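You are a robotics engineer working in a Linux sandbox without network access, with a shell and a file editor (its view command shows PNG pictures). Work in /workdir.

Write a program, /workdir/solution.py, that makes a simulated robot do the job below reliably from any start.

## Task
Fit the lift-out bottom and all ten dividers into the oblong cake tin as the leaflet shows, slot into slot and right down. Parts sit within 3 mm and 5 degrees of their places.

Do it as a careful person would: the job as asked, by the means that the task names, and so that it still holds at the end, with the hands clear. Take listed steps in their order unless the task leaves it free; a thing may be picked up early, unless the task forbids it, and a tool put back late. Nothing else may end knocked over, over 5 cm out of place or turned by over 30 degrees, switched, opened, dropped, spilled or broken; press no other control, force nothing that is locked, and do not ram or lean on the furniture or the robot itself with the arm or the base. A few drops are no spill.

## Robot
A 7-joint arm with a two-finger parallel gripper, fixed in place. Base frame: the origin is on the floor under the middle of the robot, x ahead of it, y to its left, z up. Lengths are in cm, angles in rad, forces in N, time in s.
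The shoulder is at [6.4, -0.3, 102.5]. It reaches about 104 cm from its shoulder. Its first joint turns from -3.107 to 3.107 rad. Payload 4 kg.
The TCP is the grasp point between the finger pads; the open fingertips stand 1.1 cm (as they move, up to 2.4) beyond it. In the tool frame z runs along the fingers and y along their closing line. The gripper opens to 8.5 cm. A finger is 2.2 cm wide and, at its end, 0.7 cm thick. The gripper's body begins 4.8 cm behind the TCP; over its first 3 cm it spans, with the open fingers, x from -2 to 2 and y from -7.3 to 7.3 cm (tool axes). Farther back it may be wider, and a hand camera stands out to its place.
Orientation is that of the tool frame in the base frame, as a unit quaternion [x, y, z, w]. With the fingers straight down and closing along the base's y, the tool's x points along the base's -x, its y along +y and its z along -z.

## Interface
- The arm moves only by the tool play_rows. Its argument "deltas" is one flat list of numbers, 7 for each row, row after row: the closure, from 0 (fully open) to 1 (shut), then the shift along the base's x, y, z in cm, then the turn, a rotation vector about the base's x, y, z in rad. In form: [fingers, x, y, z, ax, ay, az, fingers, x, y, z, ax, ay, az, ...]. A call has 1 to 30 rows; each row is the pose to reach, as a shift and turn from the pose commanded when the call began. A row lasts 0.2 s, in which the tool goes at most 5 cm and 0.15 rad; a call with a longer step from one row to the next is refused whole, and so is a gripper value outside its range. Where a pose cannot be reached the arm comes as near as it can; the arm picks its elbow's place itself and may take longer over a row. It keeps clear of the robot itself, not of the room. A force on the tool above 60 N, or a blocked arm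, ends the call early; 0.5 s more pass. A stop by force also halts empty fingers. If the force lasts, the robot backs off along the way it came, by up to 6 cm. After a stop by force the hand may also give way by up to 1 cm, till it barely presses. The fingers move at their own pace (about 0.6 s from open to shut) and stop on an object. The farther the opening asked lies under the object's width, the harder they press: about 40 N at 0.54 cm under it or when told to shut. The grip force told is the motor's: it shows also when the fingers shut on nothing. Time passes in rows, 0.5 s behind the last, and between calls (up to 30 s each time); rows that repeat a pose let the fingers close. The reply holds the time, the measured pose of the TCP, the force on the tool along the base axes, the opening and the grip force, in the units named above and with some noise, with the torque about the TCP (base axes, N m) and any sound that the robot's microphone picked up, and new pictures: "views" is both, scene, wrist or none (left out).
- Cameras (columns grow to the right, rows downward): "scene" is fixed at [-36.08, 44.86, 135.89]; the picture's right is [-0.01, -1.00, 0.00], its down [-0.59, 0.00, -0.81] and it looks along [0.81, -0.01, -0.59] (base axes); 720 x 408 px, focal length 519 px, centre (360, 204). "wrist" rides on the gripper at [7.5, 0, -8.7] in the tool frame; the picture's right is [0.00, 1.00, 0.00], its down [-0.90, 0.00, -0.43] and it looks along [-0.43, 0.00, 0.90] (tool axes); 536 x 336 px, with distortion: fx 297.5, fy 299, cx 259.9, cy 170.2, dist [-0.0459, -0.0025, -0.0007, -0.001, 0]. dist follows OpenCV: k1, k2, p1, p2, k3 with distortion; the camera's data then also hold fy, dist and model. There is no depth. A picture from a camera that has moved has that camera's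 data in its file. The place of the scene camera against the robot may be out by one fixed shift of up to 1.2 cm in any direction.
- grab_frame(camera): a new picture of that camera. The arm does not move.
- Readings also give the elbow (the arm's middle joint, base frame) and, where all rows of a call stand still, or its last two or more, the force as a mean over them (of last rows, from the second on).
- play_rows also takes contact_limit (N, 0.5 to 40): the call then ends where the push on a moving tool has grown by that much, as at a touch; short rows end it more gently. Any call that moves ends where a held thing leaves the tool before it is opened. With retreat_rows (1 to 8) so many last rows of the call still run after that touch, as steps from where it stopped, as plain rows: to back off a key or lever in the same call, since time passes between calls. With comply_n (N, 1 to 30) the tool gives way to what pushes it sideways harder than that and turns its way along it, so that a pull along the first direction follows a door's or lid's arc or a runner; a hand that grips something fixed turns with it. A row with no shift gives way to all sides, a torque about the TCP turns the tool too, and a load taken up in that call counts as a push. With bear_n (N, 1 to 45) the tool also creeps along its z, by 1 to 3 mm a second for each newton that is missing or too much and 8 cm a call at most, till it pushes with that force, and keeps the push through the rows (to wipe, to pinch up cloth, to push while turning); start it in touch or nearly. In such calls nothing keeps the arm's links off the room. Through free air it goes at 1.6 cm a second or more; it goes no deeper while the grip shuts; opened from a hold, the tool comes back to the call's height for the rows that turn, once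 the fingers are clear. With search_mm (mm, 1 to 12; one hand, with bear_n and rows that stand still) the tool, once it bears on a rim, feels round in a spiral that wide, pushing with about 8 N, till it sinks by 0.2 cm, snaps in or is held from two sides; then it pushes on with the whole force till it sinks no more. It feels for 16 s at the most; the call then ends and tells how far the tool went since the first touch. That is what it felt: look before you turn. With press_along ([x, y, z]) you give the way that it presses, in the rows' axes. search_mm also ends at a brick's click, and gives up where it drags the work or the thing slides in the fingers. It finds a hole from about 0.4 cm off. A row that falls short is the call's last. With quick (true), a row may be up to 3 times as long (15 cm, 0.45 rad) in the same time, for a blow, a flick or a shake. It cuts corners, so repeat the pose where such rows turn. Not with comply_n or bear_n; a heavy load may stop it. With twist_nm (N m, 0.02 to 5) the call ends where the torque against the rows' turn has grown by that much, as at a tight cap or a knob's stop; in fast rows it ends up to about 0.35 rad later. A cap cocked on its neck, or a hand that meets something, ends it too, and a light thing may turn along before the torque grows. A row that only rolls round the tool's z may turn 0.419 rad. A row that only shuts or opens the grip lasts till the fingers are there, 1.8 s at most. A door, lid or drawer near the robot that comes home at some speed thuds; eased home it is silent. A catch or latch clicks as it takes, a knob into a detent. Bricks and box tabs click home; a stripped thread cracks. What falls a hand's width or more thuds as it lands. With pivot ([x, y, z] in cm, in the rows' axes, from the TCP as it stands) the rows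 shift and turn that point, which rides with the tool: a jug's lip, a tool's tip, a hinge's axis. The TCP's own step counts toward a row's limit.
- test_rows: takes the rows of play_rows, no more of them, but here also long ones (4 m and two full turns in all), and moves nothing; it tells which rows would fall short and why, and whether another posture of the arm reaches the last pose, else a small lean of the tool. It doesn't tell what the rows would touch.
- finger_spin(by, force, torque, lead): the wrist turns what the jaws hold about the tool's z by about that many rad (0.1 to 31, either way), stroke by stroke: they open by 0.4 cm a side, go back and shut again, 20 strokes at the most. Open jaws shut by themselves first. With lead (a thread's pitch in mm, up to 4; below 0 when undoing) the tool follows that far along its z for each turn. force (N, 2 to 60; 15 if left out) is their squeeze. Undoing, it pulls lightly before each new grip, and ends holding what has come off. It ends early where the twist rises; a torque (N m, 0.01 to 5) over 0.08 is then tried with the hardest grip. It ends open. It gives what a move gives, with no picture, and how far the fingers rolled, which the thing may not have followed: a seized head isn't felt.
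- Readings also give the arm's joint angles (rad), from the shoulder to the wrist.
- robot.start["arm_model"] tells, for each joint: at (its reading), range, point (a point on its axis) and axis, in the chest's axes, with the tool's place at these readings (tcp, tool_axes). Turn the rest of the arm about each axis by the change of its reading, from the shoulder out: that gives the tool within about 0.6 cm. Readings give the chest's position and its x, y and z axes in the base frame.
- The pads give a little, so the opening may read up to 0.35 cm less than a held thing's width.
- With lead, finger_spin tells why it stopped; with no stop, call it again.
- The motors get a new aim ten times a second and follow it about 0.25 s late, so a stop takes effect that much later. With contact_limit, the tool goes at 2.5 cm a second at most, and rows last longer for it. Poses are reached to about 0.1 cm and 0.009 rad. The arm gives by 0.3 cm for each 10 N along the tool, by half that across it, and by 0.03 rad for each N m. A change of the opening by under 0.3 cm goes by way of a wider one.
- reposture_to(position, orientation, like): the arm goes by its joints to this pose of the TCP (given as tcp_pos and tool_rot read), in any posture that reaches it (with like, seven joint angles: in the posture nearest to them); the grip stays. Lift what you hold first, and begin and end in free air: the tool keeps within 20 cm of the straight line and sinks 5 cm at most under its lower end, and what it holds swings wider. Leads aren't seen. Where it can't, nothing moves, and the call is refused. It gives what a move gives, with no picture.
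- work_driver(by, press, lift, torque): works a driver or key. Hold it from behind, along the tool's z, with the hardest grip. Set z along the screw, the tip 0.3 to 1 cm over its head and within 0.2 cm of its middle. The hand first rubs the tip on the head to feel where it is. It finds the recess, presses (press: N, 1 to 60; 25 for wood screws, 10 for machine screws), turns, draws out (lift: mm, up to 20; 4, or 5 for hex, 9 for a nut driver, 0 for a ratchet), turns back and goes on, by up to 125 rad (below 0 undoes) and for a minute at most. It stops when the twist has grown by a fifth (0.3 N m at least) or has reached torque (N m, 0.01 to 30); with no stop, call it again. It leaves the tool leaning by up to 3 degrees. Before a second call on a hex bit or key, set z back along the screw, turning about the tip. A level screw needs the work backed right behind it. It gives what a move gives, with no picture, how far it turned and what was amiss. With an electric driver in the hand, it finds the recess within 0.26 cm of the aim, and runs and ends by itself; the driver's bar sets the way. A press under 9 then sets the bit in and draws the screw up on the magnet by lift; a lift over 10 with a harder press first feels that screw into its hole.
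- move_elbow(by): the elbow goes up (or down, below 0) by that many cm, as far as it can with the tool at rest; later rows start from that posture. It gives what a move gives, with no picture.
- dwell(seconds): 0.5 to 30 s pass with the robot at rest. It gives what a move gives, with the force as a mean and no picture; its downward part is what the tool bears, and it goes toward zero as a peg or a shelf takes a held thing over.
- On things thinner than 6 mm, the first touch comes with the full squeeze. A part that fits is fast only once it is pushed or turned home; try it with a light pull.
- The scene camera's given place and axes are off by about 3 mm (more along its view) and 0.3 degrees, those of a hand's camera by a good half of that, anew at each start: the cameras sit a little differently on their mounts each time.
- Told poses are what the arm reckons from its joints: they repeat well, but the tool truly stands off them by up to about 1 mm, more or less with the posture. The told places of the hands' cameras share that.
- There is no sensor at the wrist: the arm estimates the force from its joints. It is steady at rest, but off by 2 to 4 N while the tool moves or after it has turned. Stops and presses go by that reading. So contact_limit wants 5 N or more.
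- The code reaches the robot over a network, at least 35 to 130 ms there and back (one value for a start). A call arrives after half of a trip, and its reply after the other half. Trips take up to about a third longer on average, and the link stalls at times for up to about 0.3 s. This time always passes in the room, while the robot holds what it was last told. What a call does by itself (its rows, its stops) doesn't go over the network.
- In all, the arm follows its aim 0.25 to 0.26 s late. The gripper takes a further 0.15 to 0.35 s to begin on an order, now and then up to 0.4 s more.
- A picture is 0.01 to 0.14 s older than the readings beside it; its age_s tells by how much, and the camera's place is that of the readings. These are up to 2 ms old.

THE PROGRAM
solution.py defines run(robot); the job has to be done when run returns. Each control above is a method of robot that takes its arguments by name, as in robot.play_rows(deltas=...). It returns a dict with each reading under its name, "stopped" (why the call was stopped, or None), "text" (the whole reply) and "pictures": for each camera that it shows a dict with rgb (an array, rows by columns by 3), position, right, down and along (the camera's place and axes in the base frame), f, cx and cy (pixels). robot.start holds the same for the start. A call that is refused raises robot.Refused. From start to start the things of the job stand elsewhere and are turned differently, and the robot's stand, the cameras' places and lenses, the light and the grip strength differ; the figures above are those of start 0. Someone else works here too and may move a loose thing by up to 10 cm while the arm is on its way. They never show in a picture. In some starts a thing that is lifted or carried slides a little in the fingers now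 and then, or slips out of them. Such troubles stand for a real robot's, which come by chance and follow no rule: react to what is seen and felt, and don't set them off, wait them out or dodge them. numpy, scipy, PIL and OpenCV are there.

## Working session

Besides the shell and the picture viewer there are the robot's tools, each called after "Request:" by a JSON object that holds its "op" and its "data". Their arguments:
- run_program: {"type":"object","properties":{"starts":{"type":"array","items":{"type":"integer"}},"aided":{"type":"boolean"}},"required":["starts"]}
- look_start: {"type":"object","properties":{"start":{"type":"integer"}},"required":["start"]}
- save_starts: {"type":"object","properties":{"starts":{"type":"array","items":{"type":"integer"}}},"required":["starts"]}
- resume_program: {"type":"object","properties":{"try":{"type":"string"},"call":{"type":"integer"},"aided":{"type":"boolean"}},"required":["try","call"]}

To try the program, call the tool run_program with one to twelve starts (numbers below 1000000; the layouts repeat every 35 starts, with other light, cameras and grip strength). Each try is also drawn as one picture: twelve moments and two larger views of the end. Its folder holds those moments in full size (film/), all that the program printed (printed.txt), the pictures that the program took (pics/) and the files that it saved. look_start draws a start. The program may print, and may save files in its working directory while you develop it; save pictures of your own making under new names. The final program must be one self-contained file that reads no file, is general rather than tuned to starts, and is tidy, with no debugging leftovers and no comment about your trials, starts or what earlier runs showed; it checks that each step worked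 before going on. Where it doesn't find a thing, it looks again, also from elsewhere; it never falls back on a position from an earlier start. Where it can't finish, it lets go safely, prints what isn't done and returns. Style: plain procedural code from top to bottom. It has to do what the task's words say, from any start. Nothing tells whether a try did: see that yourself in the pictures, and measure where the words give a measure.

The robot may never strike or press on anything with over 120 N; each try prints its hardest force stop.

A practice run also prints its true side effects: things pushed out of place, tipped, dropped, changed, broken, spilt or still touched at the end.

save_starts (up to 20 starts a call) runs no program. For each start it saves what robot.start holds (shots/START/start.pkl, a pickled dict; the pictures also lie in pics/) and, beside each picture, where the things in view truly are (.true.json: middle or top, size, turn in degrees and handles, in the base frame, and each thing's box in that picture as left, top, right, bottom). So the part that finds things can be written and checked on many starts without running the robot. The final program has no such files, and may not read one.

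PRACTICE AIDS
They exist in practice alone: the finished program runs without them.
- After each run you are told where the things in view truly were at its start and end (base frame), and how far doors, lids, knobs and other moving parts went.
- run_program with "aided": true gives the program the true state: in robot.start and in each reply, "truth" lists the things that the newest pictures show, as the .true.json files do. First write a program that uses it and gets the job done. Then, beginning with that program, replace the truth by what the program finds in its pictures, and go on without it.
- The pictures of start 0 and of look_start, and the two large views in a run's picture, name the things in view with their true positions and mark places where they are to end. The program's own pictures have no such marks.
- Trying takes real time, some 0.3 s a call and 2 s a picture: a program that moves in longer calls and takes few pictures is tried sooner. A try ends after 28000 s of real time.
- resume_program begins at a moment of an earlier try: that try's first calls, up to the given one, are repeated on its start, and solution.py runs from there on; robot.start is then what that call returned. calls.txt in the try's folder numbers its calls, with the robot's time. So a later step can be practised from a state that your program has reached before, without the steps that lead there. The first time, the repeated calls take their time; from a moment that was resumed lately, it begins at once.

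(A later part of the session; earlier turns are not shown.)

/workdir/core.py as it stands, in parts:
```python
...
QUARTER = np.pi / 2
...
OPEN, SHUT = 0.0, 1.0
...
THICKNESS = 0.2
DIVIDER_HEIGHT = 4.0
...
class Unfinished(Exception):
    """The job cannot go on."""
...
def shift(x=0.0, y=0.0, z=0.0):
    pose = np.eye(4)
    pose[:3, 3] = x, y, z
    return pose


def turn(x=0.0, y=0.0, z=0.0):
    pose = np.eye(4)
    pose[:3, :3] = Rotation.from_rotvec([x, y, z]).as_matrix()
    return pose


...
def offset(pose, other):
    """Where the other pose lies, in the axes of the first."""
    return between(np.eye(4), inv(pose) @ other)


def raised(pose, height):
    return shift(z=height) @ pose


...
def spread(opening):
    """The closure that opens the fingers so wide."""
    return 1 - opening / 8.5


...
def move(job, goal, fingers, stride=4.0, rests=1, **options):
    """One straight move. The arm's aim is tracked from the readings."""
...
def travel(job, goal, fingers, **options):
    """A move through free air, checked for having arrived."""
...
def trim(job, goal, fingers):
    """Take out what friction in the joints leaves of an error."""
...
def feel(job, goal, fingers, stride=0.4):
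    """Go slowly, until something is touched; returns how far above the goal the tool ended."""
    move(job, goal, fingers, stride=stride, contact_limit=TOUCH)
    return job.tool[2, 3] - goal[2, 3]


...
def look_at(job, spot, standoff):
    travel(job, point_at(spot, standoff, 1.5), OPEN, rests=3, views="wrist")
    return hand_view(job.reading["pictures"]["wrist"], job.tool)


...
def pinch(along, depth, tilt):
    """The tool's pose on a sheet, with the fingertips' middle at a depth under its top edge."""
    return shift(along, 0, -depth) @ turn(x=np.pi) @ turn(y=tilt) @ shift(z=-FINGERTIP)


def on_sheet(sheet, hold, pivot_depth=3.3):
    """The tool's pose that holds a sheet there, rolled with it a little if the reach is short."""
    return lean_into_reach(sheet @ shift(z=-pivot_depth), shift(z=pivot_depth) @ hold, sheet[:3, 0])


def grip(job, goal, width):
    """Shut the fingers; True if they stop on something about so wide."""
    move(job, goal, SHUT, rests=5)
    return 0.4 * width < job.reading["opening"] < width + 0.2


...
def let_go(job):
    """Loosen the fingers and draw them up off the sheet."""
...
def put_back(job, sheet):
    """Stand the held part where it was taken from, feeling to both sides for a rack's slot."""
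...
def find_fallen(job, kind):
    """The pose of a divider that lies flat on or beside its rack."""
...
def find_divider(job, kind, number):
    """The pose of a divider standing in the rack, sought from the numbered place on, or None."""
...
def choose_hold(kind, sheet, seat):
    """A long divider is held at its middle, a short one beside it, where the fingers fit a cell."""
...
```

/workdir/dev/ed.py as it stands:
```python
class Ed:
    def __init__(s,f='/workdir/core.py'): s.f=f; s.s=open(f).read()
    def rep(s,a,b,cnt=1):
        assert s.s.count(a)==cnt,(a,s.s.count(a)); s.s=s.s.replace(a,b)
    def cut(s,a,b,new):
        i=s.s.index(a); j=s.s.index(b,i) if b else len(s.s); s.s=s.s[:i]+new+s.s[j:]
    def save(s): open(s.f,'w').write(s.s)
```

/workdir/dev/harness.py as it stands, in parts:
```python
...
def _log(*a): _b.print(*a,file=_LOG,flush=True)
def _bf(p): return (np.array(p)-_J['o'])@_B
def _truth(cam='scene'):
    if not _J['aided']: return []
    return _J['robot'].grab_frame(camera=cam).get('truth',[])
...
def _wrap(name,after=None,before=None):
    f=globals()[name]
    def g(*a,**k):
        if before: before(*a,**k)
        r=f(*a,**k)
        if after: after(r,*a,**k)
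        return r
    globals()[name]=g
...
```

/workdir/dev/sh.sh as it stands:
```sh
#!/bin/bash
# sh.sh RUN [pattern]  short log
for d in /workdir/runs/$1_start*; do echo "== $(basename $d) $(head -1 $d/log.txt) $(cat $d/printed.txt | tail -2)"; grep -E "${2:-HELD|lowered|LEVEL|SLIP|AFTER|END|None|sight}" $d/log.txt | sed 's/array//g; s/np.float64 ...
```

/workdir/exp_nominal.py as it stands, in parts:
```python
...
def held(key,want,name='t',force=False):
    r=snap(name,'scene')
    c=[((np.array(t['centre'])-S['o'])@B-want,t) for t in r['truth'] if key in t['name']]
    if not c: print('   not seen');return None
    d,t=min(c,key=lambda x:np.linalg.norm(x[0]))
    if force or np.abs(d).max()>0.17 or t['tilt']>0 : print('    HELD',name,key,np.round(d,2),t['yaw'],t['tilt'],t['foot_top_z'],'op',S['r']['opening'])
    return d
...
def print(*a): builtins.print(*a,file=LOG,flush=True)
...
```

```bash
cd /workdir; head -8 runs/032_start113/printed.txt | cut -c1-150; ls runs/032_start113/pics | tr '\n' ' '
```

```text
tcp [-21.40   5.05  97.03] F [-1  0 -2] op 8.48 j7 -0.26 [(array([-23.69,   0.02,  75.70]), 45.0, 90)] 
search [-23.40  -0.40  75.10] 90.0 1.00
tcp [-23.40   4.62  93.09] F [ 0 -1  0] op 8.48 j7 -0.29 [(array([-23.69,   0.02,  75.70]), 45.0, 90)] 
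search [-23.52  -0.16  75.58] 90.0 0.96
search [-23.52   0.08  75.82] -90.5 0.38
A long divider lies flat and is stood up again.
tcp [-23.56  -2.88  86.08] F [ 0  0 -2] op 8.48 j7 -0.32 [(array([-23.69,   0.02,  75.70]), 45.0, 90)] 
tcp [-23.49  -2.82  83.09] F [ 0  0 -1] op 5.49 j7 -0.32 [(array([-23.69,   0.02,  75.70]), 45.0, 90)] 
117_wrist.json 117_wrist.png 118_wrist.json 118_wrist.png 119_scene.json 119_scene.png 120_wrist.json 120_wrist.png 121_scene.json 121_scene.png 123_scene.json 123_scene.png 125_scene.json 125_scene.png 127_scene.json 127_scene.png 129_scene.json 129_scene.png 131_scene.json 131_scene.png 133_scene.json 133_scene.png 135_scene.json 135_scene.png 137_scene.json 137_scene.png 139_scene.json 139_scene.png 141_scene.json 141_scene.png 143_scene.json 143_scene.png 145_scene.json 145_scene.png 147_scene.json 147_scene.png 149_scene.json 149_scene.png 151_scene.json 151_scene.png 153_scene.json 153_scene.png 155_scene.json 155_scene.png 157_scene.json 157_scene.png 159_scene.json 159_scene.png 161_scene.json 161_scene.png 163_scene.json 163_scene.png 165_scene.json 165_scene.png 166_wrist.json 166_wrist.png 167_scene.json 167_scene.png 
```

View /workdir/runs/032_start113/film.png

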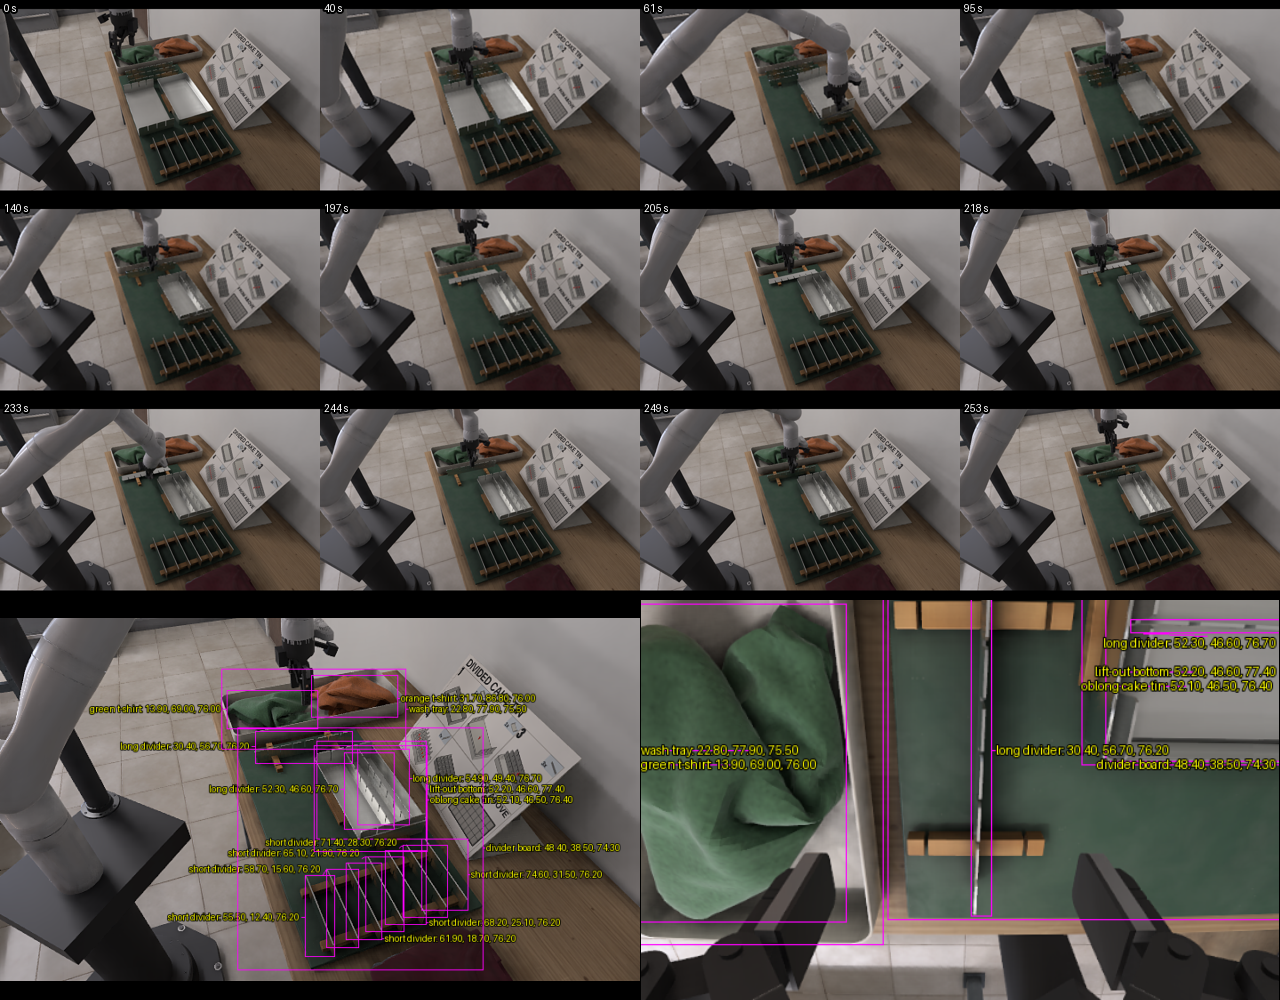

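```bash
cd /workdir && cat > dev/edit10.py <<'EOF'
import sys; sys.path.insert(0,'/workdir/dev')
from ed import Ed
e=Ed()
e.cut('def grip(job, goal, width):','def let_go(','''def grip(job, goal, hold, width):
    """Shut the fingers on something about so wide and note the hold; if it isn't there, withdraw."""
    ajar = spread(job.reading["opening"])
    move(job, goal, SHUT, rests=5)
    if 0.4 * width < job.reading["opening"] < width + 0.2:
        job.hold = hold
        return True
    move(job, goal, ajar, rests=4)
    travel(job, raised(goal, 6), ajar, stride=1.0)
    return False


def take(job, sheet, hold):
    """Pinch a standing sheet, with the hold as it comes out; False if nothing was caught."""
    goal = on_sheet(sheet, hold)
    above = on_sheet(raised(sheet, 6), hold)
    travel(job, above, NARROW)
    if feel(job, goal, NARROW, stride=0.5) > 0.3:
        travel(job, above, NARROW, stride=1.0)
        return False
    trim(job, goal, NARROW)
    error = offset(goal, job.tool)
    return grip(job, goal, hold @ shift(error[0], 0, error[2]) @ turn(y=error[4]), THICKNESS)


''')
e.rep("OPEN, SHUT = 0.0, 1.0","OPEN, WIDE, AJAR, NARROW, SHUT = 0.0, 0.3, 0.6, 0.8, 1.0")
e.rep("spread(1.2))","NARROW)",2)
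e.cut('def find_fallen(job, kind):','# ---------------------------------------------------------------- the dividers','''def find_fallen(job, kind):
    """The pose of a divider that lies on or beside its rack, taken at the height of the bars."""
    outline, marks = kind.flat_marks
    for rack in kind.racks[::2]:
        guess = job.board @ rack @ shift(z=-3.1)
        view = look_at(job, guess @ shift(5), 22)
        rough, score = search(view, job.mount, guess, outline, (5, 7, 0.8, 0.5), 0.4)
        if score < 0.5:
            continue
        view = look_at(job, rough @ shift(5), 18)
        fits = [search(view, job.mount, rough @ turn(z=yaw), marks, (1, 0.6, 0.8, 0.05), 0.12)
                for yaw in (0, np.pi)]
        flat, score = max(fits, key=lambda fit: fit[1])
        if score > 0.45:
            return raised(flat, offset(flat, job.board @ kind.bed)[2])
    raise Unfinished(f"no {kind.name} was found in or near its rack")


def lay_on_bed(job, flat, bed):
    """Take a flat divider by its edges, on the side clear of the tin, and lay it on the bed."""
    yaw = (offset(bed, flat)[5] + QUARTER) % (2 * np.pi) - QUARTER
    hold = pinch(-2.7 * np.sign(np.cos(yaw)), 1.6, 0)
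    halfway = on_sheet(raised(flat, 9) @ turn(z=-yaw / 2), hold)
    travel(job, halfway, WIDE)
    travel(job, on_sheet(raised(flat, 5), hold), WIDE)
    feel(job, on_sheet(raised(flat, -3), hold), WIDE)
    taken = grip(job, raised(job.aim, 0.3), hold, DIVIDER_HEIGHT)
    travel(job, on_sheet(raised(flat, 8), hold), SHUT, stride=1.0)
    travel(job, halfway, SHUT, stride=1.5)
    if taken:
        travel(job, on_sheet(raised(bed, 7), hold), SHUT, stride=1.5)
        feel(job, on_sheet(bed, hold), SHUT)
        let_go(job)


def scoop(job, flat):
    """Slip a finger under a flat divider's top edge, raise that and pinch it; True if it is held."""
    def tool(ahead, height):
        return flat @ shift(0, ahead, height) @ turn(x=0.6) @ pinch(0, 0, 0)

    travel(job, tool(-1.2, 6), AJAR)
    for stage in ((-1.2, 0), (0.2, 0), (0.7, 2.1)):
        if feel(job, tool(*stage), AJAR, stride=0.3) > 0.4:
            travel(job, tool(-1.2, 6), AJAR, stride=1.0)
            return False
    return grip(job, tool(*stage), pinch(0, 1.1, 0), THICKNESS)


def stand_up(job, kind):
    """Stand a divider that has fallen flat in its rack again."""
    bed = job.board @ kind.bed
    with contextlib.suppress(Slipped):
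        for _ in range(5):
            flat = find_fallen(job, kind)
            x, y, *_, yaw = offset(bed, flat)
            if max(abs(x), abs(y), 8 * abs(yaw)) > 0.8:
                lay_on_bed(job, flat, bed)
            elif scoop(job, flat):
                travel(job, raised(job.aim, 6), SHUT, stride=1.0)
                put_back(job, job.board @ kind.racks[1])
                return
        raise Unfinished(f"a fallen {kind.name} could not be stood up")


''')
e.rep('''        if sheet is None:
            stand_up(job, kind)
''','''        if sheet is None:
            print(f"No {kind.name} stands in the rack; looking for a fallen one.")
            stand_up(job, kind)
''')
e.save()
EOF
python3 dev/edit10.py; awk 'length>100{print FILENAME": "FNR": "length}' core.py
cat > dev/e6.py <<'EOF'

# ---- forced drops
def _loose(kind):
    th=_truth()+_truth('wrist'); out={}
    for t in th:
        if t['name']==kind.name:
            c=_bf(t['centre'])
            if not(-17<c[0]<11 and 0<c[1]<16.5) and t['tilt']>1: out[tuple(np.round(c,1))]=(c,round((t['yaw']+45+45)%90-45),t['tilt'])
    return list(out.values())
def _drop(job,kind,sheet,over,rng):
    if not take(job,sheet,choose_hold(kind,sheet,sheet)): return
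    side=rng.choice([-1,1]); h=rng.uniform(2,7)
    try:
        travel(job,on_sheet(raised(sheet,8),job.hold),SHUT,stride=1.5)
        spot=raised(over,h)@shift(0,side*rng.uniform(.45,.8))@turn(x=-side*0.03,y=rng.normal(0,.03))
        travel(job,raised(on_sheet(spot,job.hold),8-h),SHUT); travel(job,on_sheet(spot,job.hold),SHUT,rests=3)
        job.hold=None; move(job,job.aim,NARROW,rests=5); move(job,raised(job.aim,5),NARROW)
    except Slipped: move(job,raised(job.aim,3),NARROW)
    _log('DROP',kind.name[:2],_bf(over[:3,3])[:2].round(1),'side',side,'h %.1f'%h,'->',_loose(kind),'call',job.robot.n)
_fd=fit_divider
def fit_divider(job,kind,number):
    rng=_J.setdefault('rng',np.random.default_rng(int(abs(job.tin[0,3]*1e4))))
    n=len(kind.seats)
    if number==0: _J['which']=rng.integers(n)
    if number==_J['which']:
        s=find_divider(job,kind,number); _drop(job,kind,s,s,rng)
    if number==n-1:
        for trial in range(TRIALS+1):
            s=find_divider(job,kind,1)
            if s is None:
                _log(' LIES',_loose(kind),'call',job.robot.n)
                stand_up(job,kind); s=find_divider(job,kind,1); _log(' STOOD',s is not None,'call',job.robot.n)
                if s is None: continue
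            if trial<TRIALS: _drop(job,kind,s,job.board@kind.racks[rng.integers(n)],rng)
    return _fd(job,kind,number)
TRIALS=2
_se2=search
def search(view,mount,pose,marks,spans,step):
    r=_se2(view,mount,pose,marks,spans,step)
    if spans[2]==0.8:
        _J.setdefault('sc',[]).append(round(float(r[1]),2))
        if step==0.4 or len(_J['sc'])%2: _pickle.dump((view.picture,view.tool,mount,pose,_J['o']),open('flat_%d.pkl'%_J['robot'].n,'wb'))
    return r
_wrap('find_fallen',lambda r,job,kind:_log('   FALLEN',_bf(r[:3,3])[:2],'%.0f'%np.degrees(offset(job.board@kind.bed,r)[5]),_J.pop('sc'),'true',_loose(kind),'call',job.robot.n))
_wrap('grip',lambda r,job,goal,hold,width:(width>1 or not r) and _log('   GRIP',width,r,'op',job.reading['opening'],'z %.2f'%(goal[2,3]-74.2)))
_wrap('scoop',lambda r,job,*a:_log('   SCOOP',r))
_wrap('give_up',lambda r,job,*a:_log('   GIVEUP',_J.get('sc'),'call',job.robot.n))
EOF
cat core.py dev/harness.py dev/e6.py > solution.py; python3 -m py_compile solution.py
```

```text
core.py: 415: 101
core.py: 662: 101
```

Request:
{"op": "run_program", "data": {"starts": [0,13,22,6,10,12], "aided": true}}

```text
start 0: the program ran to its end; ended at 188 s after 90 calls; force stops 0; side effects: none; picture: runs/033_start0/film.png
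truly, at the start (base frame, cm): lift-out bottom middle [28.6, 44.2, 77.1], turned -45.0 degrees; long divider middle [16.8, 70.2, 76.2], turned 45.0 degrees; long divider middle [19.7, 67.2, 76.2], turned 45.0 degrees; long divider middle [22.7, 64.3, 76.2], turned 45.0 degrees; short divider middle [44.9, 23.0, 76.2], turned -45.0 degrees; short divider middle [48.1, 26.2, 76.2], turned -45.0 degrees; short divider middle [51.3, 29.3, 76.2], turned -45.0 degrees; short divider middle [54.4, 32.5, 76.2], turned -45.0 degrees; short divider middle [57.6, 35.7, 76.2], turned -45.0 degrees; short divider middle [60.8, 38.9, 76.2], turned -45.0 degrees; short divider middle [64.0, 42.1, 76.2], turned -45.0 degrees; divider board middle [37.8, 49.1, 74.3], turned -45.0 degrees; oblong cake tin middle [41.6, 57.1, 76.4], turned -45.0 degrees
truly, at the end (base frame, cm): lift-out bottom middle [41.7, 57.2, 77.4], turned -45.0 degrees; long divider middle [14.1, 72.4, 74.6], turned 45.0 degrees; long divider middle [41.6, 57.3, 76.7], turned 135.0 degrees; long divider middle [44.4, 60.0, 76.7], turned 135.0 degrees; short divider middle [44.9, 23.0, 76.2], turned -45.0 degrees; short divider middle [48.1, 26.2, 76.2], turned -45.0 degrees; short divider middle [51.3, 29.3, 76.2], turned -45.0 degrees; short divider middle [54.4, 32.5, 76.2], turned -45.0 degrees; short divider middle [57.6, 35.7, 76.2], turned -45.0 degrees; short divider middle [60.8, 38.9, 76.2], turned -45.0 degrees; short divider middle [64.0, 42.1, 76.2], turned -45.0 degrees; green t-shirt middle [3.2, 79.6, 76.0], its own corners (two of the hem, then the upper outer ends) [[1.5, 84.3, 73.6], [2.7, 78.2, 76.1], [3.3, 92.2, 73.6], [-4.8, 75.9, 73.5]], the middle of its top edge [15.8, 80.9, 73.7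], 20% lying open; wash tray middle [12.1, 88.6, 75.5], turned -45.0 degrees; orange t-shirt middle [21.0, 97.5, 76.0], its own corners (two of the hem, then the upper outer ends) [[22.7, 92.8, 73.6], [21.5, 98.9, 76.1], [21.0, 84.9, 73.6], [29.0, 101.2, 73.5]], the middle of its top edge [8.5, 96.3, 73.7], 20% lying open; oblong cake tin middle [41.5, 57.2, 76.4], turned -45.0 degrees; divider board middle [37.8, 49.1, 74.3], turned -45.0 degrees
Not finished: no long divider was found in or near its rack. Still to be fitted: 1 x long divider, 7 x short divider.

start 13: the program ran to its end; ended at 411 s after 212 calls; force stops 0; side effects: none; picture: runs/033_start13/film.png
truly, at the start (base frame, cm): lift-out bottom middle [42.8, 37.1, 77.1], turned -45.0 degrees; long divider middle [30.9, 63.1, 76.2], turned 45.0 degrees; long divider middle [33.9, 60.2, 76.2], turned 45.0 degrees; long divider middle [36.8, 57.2, 76.2], turned 45.0 degrees; short divider middle [59.0, 15.9, 76.2], turned -45.0 degrees; short divider middle [62.2, 19.1, 76.2], turned -45.0 degrees; short divider middle [65.4, 22.3, 76.2], turned -45.0 degrees; short divider middle [68.6, 25.5, 76.2], turned -45.0 degrees; short divider middle [71.8, 28.6, 76.2], turned -45.0 degrees; short divider middle [75.0, 31.8, 76.2], turned -45.0 degrees; short divider middle [78.1, 35.0, 76.2], turned -45.0 degrees
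truly, at the end (base frame, cm): lift-out bottom middle [55.8, 50.1, 77.4], turned -45.0 degrees; long divider middle [30.5, 59.2, 75.7], turned 45.0 degrees; long divider middle [58.6, 53.0, 76.7], turned 135.0 degrees; short divider middle [59.0, 15.9, 76.2], turned -45.0 degrees; short divider middle [62.2, 19.1, 76.2], turned -45.0 degrees; short divider middle [65.4, 22.3, 76.2], turned -45.0 degrees; short divider middle [68.6, 25.5, 76.2], turned -45.0 degrees; short divider middle [71.8, 28.6, 76.2], turned -45.0 degrees; green t-shirt middle [17.4, 72.5, 76.0], its own corners (two of the hem, then the upper outer ends) [[15.7, 77.2, 73.6], [16.9, 71.1, 76.1], [17.4, 85.1, 73.6], [9.4, 68.8, 73.5]], the middle of its top edge [30.0, 73.8, 73.7], 20% lying open; wash tray middle [26.3, 81.5, 75.5], turned -45.0 degrees; oblong cake tin middle [55.7, 50.1, 76.4], turned -45.0 degrees; divider board middle [52.0, 42.1, 74.3], turned -45.0 degrees; orange t-shirt middle [35.2, 90.4, 76.0], its own corners (two of the hem, then the upper outer ends) [[36.9, 85.7, 73.6], [35.7, 91.8, 76.1], [35.2, 77.8, 73.6], [43.2, 94.1, 73.5]], the middle of its top edge [22.7, 89.2, 73.7], 20% lying open; leaflet middle [70.5, 69.5, 86.3], turned -42.0 degrees
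A part has slipped out of the fingers.
Not finished: a fallen long divider could not be stood up. Still to be fitted: 1 x long divider, 7 x short divider.

start 22: the program ran to its end; ended at 345 s after 180 calls; force stops 0; side effects: none; picture: runs/033_start22/film.png
truly, at the start (base frame, cm): lift-out bottom middle [28.6, 37.1, 77.1], turned -45.0 degrees; long divider middle [16.8, 63.1, 76.2], turned 45.0 degrees; long divider middle [19.7, 60.2, 76.2], turned 45.0 degrees; long divider middle [22.7, 57.2, 76.2], turned 45.0 degrees; short divider middle [44.9, 15.9, 76.2], turned -45.0 degrees; short divider middle [48.1, 19.1, 76.2], turned -45.0 degrees; short divider middle [51.3, 22.3, 76.2], turned -45.0 degrees; short divider middle [54.4, 25.5, 76.2], turned -45.0 degrees; short divider middle [57.6, 28.6, 76.2], turned -45.0 degrees; short divider middle [60.8, 31.8, 76.2], turned -45.0 degrees; short divider middle [64.0, 35.0, 76.2], turned -45.0 degrees; folded maroon t-shirt middle [71.2, 11.4, 76.1], turned -44.0 degrees; folded grey t-shirt middle [71.5, 12.4, 74.0], turned -46.0 degrees
truly, at the end (base frame, cm): lift-out bottom middle [41.6, 50.0, 77.4], turned -45.0 degrees; long divider middle [41.6, 50.1, 76.7], turned 135.0 degrees; long divider middle [44.4, 52.7, 76.7], turned 135.0 degrees; long divider middle [15.3, 65.5, 74.6], turned -135.0 degrees; short divider middle [60.8, 31.8, 76.2], turned -45.0 degrees; short divider middle [64.0, 35.0, 76.2], turned -45.0 degrees; green t-shirt middle [3.3, 72.5, 76.0], its own corners (two of the hem, then the upper outer ends) [[1.6, 77.2, 73.6], [2.8, 71.1, 76.1], [3.3, 85.1, 73.6], [-4.7, 68.8, 73.5]], the middle of its top edge [15.8, 73.8, 73.7],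 20% lying open; wash tray middle [12.2, 81.5, 75.5], turned -45.0 degrees; orange t-shirt middle [21.0, 90.4, 76.0], its own corners (two of the hem, then the upper outer ends) [[22.8, 85.7, 73.6], [21.5, 91.8, 76.1], [21.0, 77.8, 73.6], [29.1, 94.1, 73.5]], the middle of its top edge [8.5, 89.2, 73.7], 20% lying open; oblong cake tin middle [41.5, 50.0, 76.4], turned -45.0 degrees; divider board middle [37.8, 42.1, 74.3], turned -45.0 degrees; leaflet middle [58.8, 67.8, 86.3], turned -55.0 degrees
A long divider stopped 1.8 cm over its seat and is lifted out again.
Not finished: no long divider was found in or near its rack. Still to be fitted: 1 x long divider, 7 x short divider.

start 6: the program ran to its end; ended at 360 s after 185 calls; force stops 0; side effects: none; picture: runs/033_start6/film.png
truly, at the start (base frame, cm): lift-out bottom middle [39.2, 26.5, 77.1], turned -45.0 degrees; long divider middle [27.4, 52.5, 76.2], turned 45.0 degrees; long divider middle [30.3, 49.6, 76.2], turned 45.0 degrees; long divider middle [33.3, 46.6, 76.2], turned 45.0 degrees; short divider middle [55.5, 5.3, 76.2], turned -45.0 degrees; short divider middle [58.7, 8.5, 76.2], turned -45.0 degrees; short divider middle [61.9, 11.7, 76.2], turned -45.0 degrees; short divider middle [65.1, 14.8, 76.2], turned -45.0 degrees; short divider middle [68.2, 18.0, 76.2], turned -45.0 degrees; short divider middle [71.4, 21.2, 76.2], turned -45.0 degrees; short divider middle [74.6, 24.4, 76.2], turned -45.0 degrees; divider board middle [48.4, 31.5, 74.3], turned -45.0 degrees; oblong cake tin middle [52.2, 39.5, 76.4], turned -45.0 degrees
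truly, at the end (base frame, cm): lift-out bottom middle [52.4, 39.4, 77.4], turned -45.0 degrees; long divider middle [24.6, 50.3, 75.7], turned -126.0 degrees; long divider middle [52.4, 39.5, 76.7], turned 135.0 degrees; long divider middle [55.2, 42.2, 76.7], turned 135.0 degrees; short divider middle [55.5, 5.3, 76.2], turned -45.0 degrees; short divider middle [58.7, 8.5, 76.2], turned -45.0 degrees; short divider middle [61.9, 11.7, 76.2], turned -45.0 degrees; short divider middle [65.1, 14.8, 76.2], turned -45.0 degrees; short divider middle [68.2, 18.0, 76.2], turned -45.0 degrees; short divider middle [71.4, 21.2, 76.2], turned -45.0 degrees; short divider middle [74.6, 24.4, 76.2], turned -45.0 degrees; green t-shirt middle [13.9, 61.9, 76.0], its own corners (two of the hem, then the upper outer ends) [[12.2, 66.6, 73.6], [13.4, 60.5, 76.1], [13.9, 74.5, 73.6], [5.9, 58.2, 73.5]], the middle of its top edge [26.4, 63.2, 73.7], 20% lying open; wash tray middle [22.8, 70.9, 75.5], turned -45.0 degrees; oblong cake tin middle [52.2, 39.4, 76.4], turned -45.0 degrees; divider board middle [48.4, 31.5, 74.3], turned -45.0 degrees; orange t-shirt middle [31.7, 79.8, 76.0], its own corners (two of the hem, then the upper outer ends) [[33.4, 75.1, 73.6], [32.2, 81.2, 76.1], [31.6, 67.2, 73.6], [39.7, 83.5, 73.5]], the middle of its top edge [19.1, 78.6, 73.7], 20% lying open
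Not finished: a fallen long divider could not be stood up. Still to be fitted: 1 x long divider, 7 x short divider.

start 10: the program ran to its end; ended at 263 s after 128 calls; force stops 0; side effects: none; picture: runs/033_start10/film.png
truly, at the start (base frame, cm): lift-out bottom middle [32.2, 33.6, 77.1], turned -45.0 degrees; long divider middle [20.3, 59.6, 76.2], turned 45.0 degrees; long divider middle [23.3, 56.6, 76.2], turned 45.0 degrees; long divider middle [26.2, 53.7, 76.2], turned 45.0 degrees; short divider middle [48.4, 12.4, 76.2], turned -45.0 degrees; short divider middle [51.6, 15.6, 76.2], turned -45.0 degrees; short divider middle [54.8, 18.7, 76.2], turned -45.0 degrees; short divider middle [58.0, 21.9, 76.2], turned -45.0 degrees; short divider middle [61.2, 25.1, 76.2], turned -45.0 degrees; short divider middle [64.3, 28.3, 76.2], turned -45.0 degrees; short divider middle [67.5, 31.5, 76.2], turned -45.0 degrees; divider board middle [41.4, 38.5, 74.3], turned -45.0 degrees
truly, at the end (base frame, cm): lift-out bottom middle [45.1, 46.5, 77.4], turned -45.0 degrees; long divider middle [45.1, 46.6, 76.7], turned 135.0 degrees; long divider middle [32.3, 33.7, 74.3], turned 134.0 degrees; long divider middle [47.9, 49.4, 76.7], turned 135.0 degrees; short divider middle [48.4, 12.4, 76.2], turned -45.0 degrees; short divider middle [51.6, 15.6, 76.2], turned -45.0 degrees; short divider middle [54.8, 18.7, 76.2], turned -45.0 degrees; short divider middle [58.0, 21.9, 76.2], turned -45.0 degrees; short divider middle [61.2, 25.1, 76.2], turned -45.0 degrees; short divider middle [64.3, 28.3, 76.2], turned -45.0 degrees; short divider middle [67.5, 31.5, 76.2], turned -45.0 degrees; green t-shirt middle [6.8,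 69.0, 76.0], its own corners (two of the hem, then the upper outer ends) [[5.1, 73.7, 73.6], [6.3, 67.6, 76.1], [6.8, 81.6, 73.6], [-1.2, 65.3, 73.5]], the middle of its top edge [19.4, 70.2, 73.7], 20% lying open; wash tray middle [15.7, 77.9, 75.5], turned -45.0 degrees; orange t-shirt middle [24.6, 86.8, 76.0], its own corners (two of the hem, then the upper outer ends) [[26.3, 82.2, 73.6], [25.1, 88.3, 76.1], [24.6, 74.2, 73.6], [32.6, 90.6, 73.5]], the middle of its top edge [12.0, 85.6, 73.7], 20% lying open; oblong cake tin middle [45.0, 46.5, 76.4], turned -45.0 degrees; divider board middle [41.4, 38.5, 74.3], turned -45.0 degrees
A long divider stands 1.1 cm too high and is taken again.
A long divider stopped 1.1 cm over its seat and is lifted out again.
A part has slipped out of the fingers.
Not finished: no long divider was found in or near its rack. Still to be fitted: 1 x long divider, 7 x short divider.

start 12: the program ran to its end; ended at 300 s after 151 calls; force stops 0; side effects: none; picture: runs/033_start12/film.png
truly, at the start (base frame, cm): lift-out bottom middle [39.2, 40.7, 77.1], turned -45.0 degrees; long divider middle [27.4, 66.7, 76.2], turned 45.0 degrees; long divider middle [30.3, 63.7, 76.2], turned 45.0 degrees; long divider middle [33.3, 60.7, 76.2], turned 45.0 degrees; short divider middle [55.5, 19.4, 76.2], turned -45.0 degrees; short divider middle [58.7, 22.6, 76.2], turned -45.0 degrees; short divider middle [61.9, 25.8, 76.2], turned -45.0 degrees; short divider middle [65.1, 29.0, 76.2], turned -45.0 degrees; short divider middle [68.2, 32.2, 76.2], turned -45.0 degrees; short divider middle [71.4, 35.4, 76.2], turned -45.0 degrees; short divider middle [74.6, 38.5, 76.2], turned -45.0 degrees
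truly, at the end (base frame, cm): lift-out bottom middle [52.1, 53.5, 77.4], turned -45.0 degrees; long divider middle [25.5, 69.0, 74.4], turned 45.0 degrees; long divider middle [52.1, 53.6, 76.7], turned 135.0 degrees; long divider middle [54.8, 56.4, 76.7], turned 135.0 degrees; short divider middle [55.5, 19.4, 76.2], turned -45.0 degrees; short divider middle [58.7, 22.6, 76.2], turned -45.0 degrees; short divider middle [61.9, 25.8, 76.2], turned -45.0 degrees; short divider middle [65.1, 29.0, 76.2], turned -45.0 degrees; short divider middle [68.2, 32.2, 76.2], turned -45.0 degrees; short divider middle [71.4, 35.4, 76.2], turned -45.0 degrees; short divider middle [74.6, 38.5, 76.2], turned -45.0 degrees; green t-shirt middle [13.8, 76.1, 76.0], its own corners (two of the hem, then the upper outer ends) [[12.1, 80.8, 73.6], [13.3, 74.7, 76.1], [13.9, 88.7, 73.6], [5.8, 72.4, 73.5]], the middle of its top edge [26.4, 77.3, 73.7], 20% lying open; wash tray middle [22.7, 85.0, 75.5], turned -45.0 degrees; orange t-shirt middle [31.6, 93.9, 76.0], its own corners (two of the hem, then the upper outer ends) [[33.3, 89.3, 73.6], [32.1, 95.4, 76.1], [31.6, 81.3, 73.6], [39.6, 97.6, 73.5]], the middle of its top edge [19.1, 92.7, 73.7], 20% lying open; oblong cake tin middle [52.1, 53.6, 76.4], turned -45.0 degrees; divider board middle [48.4, 45.6, 74.3], turned -45.0 degrees
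A long divider stands 1.1 cm too high and is taken again.
A long divider stopped 1.1 cm over its seat and is lifted out again.
Not finished: no long divider was found in or near its rack. Still to be fitted: 1 x long divider, 7 x short divider.
```

```bash
cd /workdir && dev/sh.sh 033 'DROP|LIES|STOOD|FALLEN|GRIP|SCOOP|GIVEUP|SLIP|AFTER|lowered|press|sight' | grep -v 'press 0.0\|press -0.0' | cut -c1-160
```

```text
== 033_start0 STAND -8 61.5 Not finished: no long divider was found in or near its rack. Still to be fitted: 1 x long divider, 7 x short divider.
  press 0.15 call 6
  bottom lowered True call 25
  sight tin [-0.03  0.00] bottom [ 0.06 -0.08] hold [0.00 0.08] b 0.13
  lowered -0.02 call 41
  sight tin [ 0.00 -0.00] bottom [ 0.07 -0.08] hold [-0.00  0.06] b 0.13
  lowered 0.09 call 60
DROP lo [-29.90  -0.00] side -1 h 5.6 -> [(([-33.22,  -0.34,  74.60]), 0, 142)] call 77
 LIES [(([-33.22,  -0.34,  74.60]), 0, 142)] call 85
   GIVEUP [0.32, 0.56, 0.22, 0.22] call 88
== 033_start10 STAND 2 56.5 A part has slipped out of the fingers.
Not finished: no long divider was found in or near its rack. Still to be fitted: 1 x long divider, 7 x short divider.
  press 0.17 call 6
  bottom lowered True call 25
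  sight tin [ 0.09 -0.00] bottom [ 0.07 -0.02] hold [-0.02  0.17] b 0.04
  lowered 0.56 call 41
DROP lo [-25.50  -0.20] side -1 h 4.2 -> [] call 58
  sight tin [0.05 0.00] bottom [ 0.05 -0.06] hold [0.02 0.23] b 0.04
  lowered -0.17 call 71
  press 1.09 call 76
  sight tin [-0.05  0.00] bottom [ 0.02 -0.03] hold [0.23 0.19] b 0.04
  lowered 1.12 call 89
SLIP call 91 t 197.4 since grip 19.2 tcp [ -2.54 -10.05  87.63] None
   AFTER [('lo', ([-2.99, -9.83, 74.30]), 134.0, 90)]
  sight tin [-0.02  0.00] bottom [ 0.05 -0.03] hold [-0.07  0.18] b 0.04
  lowered 0.48 call 109
 LIES [(([-2.99, -9.83, 74.30]), -1, 90)] call 123
   GIVEUP [0.37, 0.63, 0.21, 0.24] call 126
== 033_start12 STAND 2 66.5 A long divider stopped 1.1 cm over its seat and is lifted out again.
Not finished: no long divider was found in or near its rack. Still to be fitted: 1 x long divider, 7 x short divider.
  bottom lowered True call 25
  sight tin [0.05 0.00] bottom [ 0.11 -0.01] hold [0.02 0.07] b 0.05
  lowered -0.01 call 41
  press -0.13 call 46
DROP lo [-25.60  -0.20] side -1 h 3.0 -> [] call 58
  sight tin [0.02 0.00] bottom [0.06 0.05] hold [0.03 0.05] b 0.05
  lowered 0.09 call 71
  press 1.08 call 76
  sight tin [0.01 0.00] bottom [ 0.07 -0.02] hold [0.16 0.07] b 0.06
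  lowered 1.08 call 92
  sight tin [ 0.01 -0.00] bottom [ 0.06 -0.02] hold [ 0.16 -0.00] b 0.04
  lowered 0.00 call 105
DROP lo [-25.60  -0.10] side 1 h 4.3 -> [] call 127
DROP lo [-29.80  -0.10] side 1 h 4.1 -> [(([-32.76,   0.32,  74.40]), 0, 133)] call 138
 LIES [(([-32.76,   0.32,  74.40]), 0, 133)] call 146
   GIVEUP [0.42, 0.63, 0.23, 0.23] call 149
== 033_start13 STAND 7 66.5 A part has slipped out of the fingers.
Not finished: a fallen long divider could not be stood up. Still to be fitted: 1 x long divider, 7 x short divider.
  bottom lowered True call 25
  sight tin [0.06 0.00] bottom [ 0.10 -0.01] hold [-0.17  0.01] b 0.06
  lowered 0.05 call 42
  press -0.12 call 47
DROP lo [-25.60   0.00] side 1 h 2.2 -> [(([-23.76,   0.04,  75.70]), 0, 90)] call 59
  sight tin [0.06 0.00] bottom [0.09 0.02] hold [-0.14 -0.03] b 0.06
  lowered 0.09 call 74
 LIES [(([-23.76,   0.04,  75.70]), 0, 90)] call 88
   FALLEN [-23.79   0.21] -0 [1.0, 0.95, 0.37] true [(([-23.76,   0.04,  75.70]), 0, 90)] call 92
   GRIP 4.0 True op 3.96 z 2.20
   FALLEN [-27.11  -2.99] 0 [1.0, 0.95, 0.37] true [(([-27.22,  -3.14,  75.70]), 0, 90)] call 106
   SCOOP True
 STOOD True call 118
SLIP call 122 t 258.5 since grip 2.0 tcp [-25.60   0.15  85.78] stopped in row 7: the held thing left the tool; the commanded pose is now the measured one
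   AFTER []
DROP lo [-25.60   0.10] side -1 h 2.4 -> [] call 127
DROP lo [-25.60   0.10] side -1 h 3.5 -> [(([-22.98,  -0.03,  75.70]), 0, 90)] call 138
 LIES [(([-22.98,  -0.03,  75.70]), 0, 90)] call 146
   FALLEN [-22.99   0.09] 0 [1.0, 0.95, 0.38] true [(([-22.98,  -0.03,  75.70]), 0, 90)] call 150
   GRIP 4.0 True op 3.96 z 2.18
   FALLEN [-27.23  -2.99] -0 [1.0, 0.95, 0.38] true [(([-27.22,  -3.14,  75.70]), 0, 90)] call 164
   GRIP 0.2 False op 3.48 z 5.66
   SCOOP False
   FALLEN [-28.19  -2.99] -1 [1.0, 0.95, 0.38] true [(([-28.14,  -3.21,  75.70]), -1, 90)] call 175
   GRIP 4.0 True op 3.96 z 2.20
   FALLEN [-27.23  -3.23] 0 [1.0, 0.95, 0.37] true [(([-27.22,  -3.14,  75.70]), 0, 90)] call 189
   GRIP 0.2 False op 3.4 z 5.66
   SCOOP False
   FALLEN [-28.31  -2.99] -2 [1.0, 0.96, 0.38] true [(([-28.28,  -3.07,  75.70]), -2, 90)] call 200
   GRIP 4.0 True op 3.96 z 2.20
   GIVEUP None call 210
== 033_start22 STAND -3 56.5 A long divider stopped 1.8 cm over its seat and is lifted out again.
Not finished: no long divider was found in or near its rack. Still to be fitted: 1 x long divider, 7 x short divider.
  press 0.57 call 6
  bottom lowered True call 27
DROP lo [-21.50   0.10] side 1 h 2.4 -> [(([-23.45,  -0.07,  75.70]), 0, 90)] call 41
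  sight tin [0.01 0.00] bottom [ 0.05 -0.00] hold [-0.09 -0.06] b 0.15
  lowered 1.77 call 57
  sight tin [0.01 0.00] bottom [ 0.02 -0.05] hold [-0.05  0.05] b 0.13
  lowered -0.00 call 69
  sight tin [-0.03 -0.00] bottom [ 0.02 -0.01] hold [-0.12 -0.04] b 0.15
  lowered -0.00 call 90
 LIES [(([-23.45,  -0.07,  75.70]), 0, 90)] call 104
   FALLEN [-23.40  -0.01] 180 [1.0, 0.38, 0.94] true [(([-23.45,  -0.07,  75.70]), 0, 90)] call 108
   GRIP 4.0 True op 3.96 z 2.26
   FALLEN [-27.15  -2.87] -0 [1.0, 0.95, 0.38] true [(([-27.05,  -2.97,  75.70]), 0, 90)] call 122
   SCOOP True
 STOOD True call 146
DROP lo [-25.60  -0.00] side 1 h 3.4 -> [] call 156
DROP lo [-29.80  -0.00] side 1 h 2.9 -> [(([-32.50,   0.63,  74.60]), 0, 138)] call 167
 LIES [(([-32.50,   0.63,  74.60]), 0, 138)] call 175
   GIVEUP [0.44, 0.64, 0.21, 0.25] call 178
== 033_start6 STAND 12 56.5 Not finished: a fallen long divider could not be stood up. Still to be fitted: 1 x long divider, 7 x short divider.
  bottom lowered True call 30
  sight tin [ 0.05 -0.00] bottom [ 0.03 -0.00] hold [-0.02  0.14] b 0.11
  lowered 0.02 call 48
  sight tin [0.01 0.00] bottom [-0.00  0.03] hold [-0.00  0.12] b 0.12
  lowered 0.02 call 70
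DROP lo [-29.70  -0.00] side -1 h 4.1 -> [] call 87
DROP lo [-25.40  -0.20] side -1 h 4.3 -> [] call 100
DROP lo [-25.40  -0.20] side -1 h 5.9 -> [(([-27.20,   3.67,  75.70]), 0, 90)] call 113
 LIES [(([-27.20,   3.67,  75.70]), 0, 90)] call 121
   FALLEN [-27.13   2.95] 180 [0.87, 0.36, 0.46] true [(([-27.20,   3.67,  75.70]), 0, 90)] call 125
   GRIP 4.0 True op 3.95 z 2.20
   FALLEN [-27.05  -4.01] 0 [1.0, 0.95, 0.37] true [(([-27.06,  -3.82,  75.70]), 0, 90)] call 139
   GRIP 4.0 True op 3.95 z 2.19
   FALLEN [-26.93  -3.21] 0 [1.0, 0.95, 0.37] true [(([-26.99,  -3.04,  75.70]), 0, 90)] call 153
   GRIP 0.2 False op 3.41 z 5.66
   SCOOP False
   FALLEN [-27.73  -3.10] 0 [0.98, 0.95, 0.38] true [(([-27.84,  -3.04,  75.70]), 0, 90)] call 164
   GRIP 0.2 False op 3.48 z 5.66
   SCOOP False
   FALLEN [-28.07  -5.96] 10 [0.65, 0.45, 0.34] true [(([-28.83,  -3.04,  75.70]), 10, 90)] call 175
   GRIP 4.0 False op 6.01 z 3.61
   GIVEUP None call 183
```

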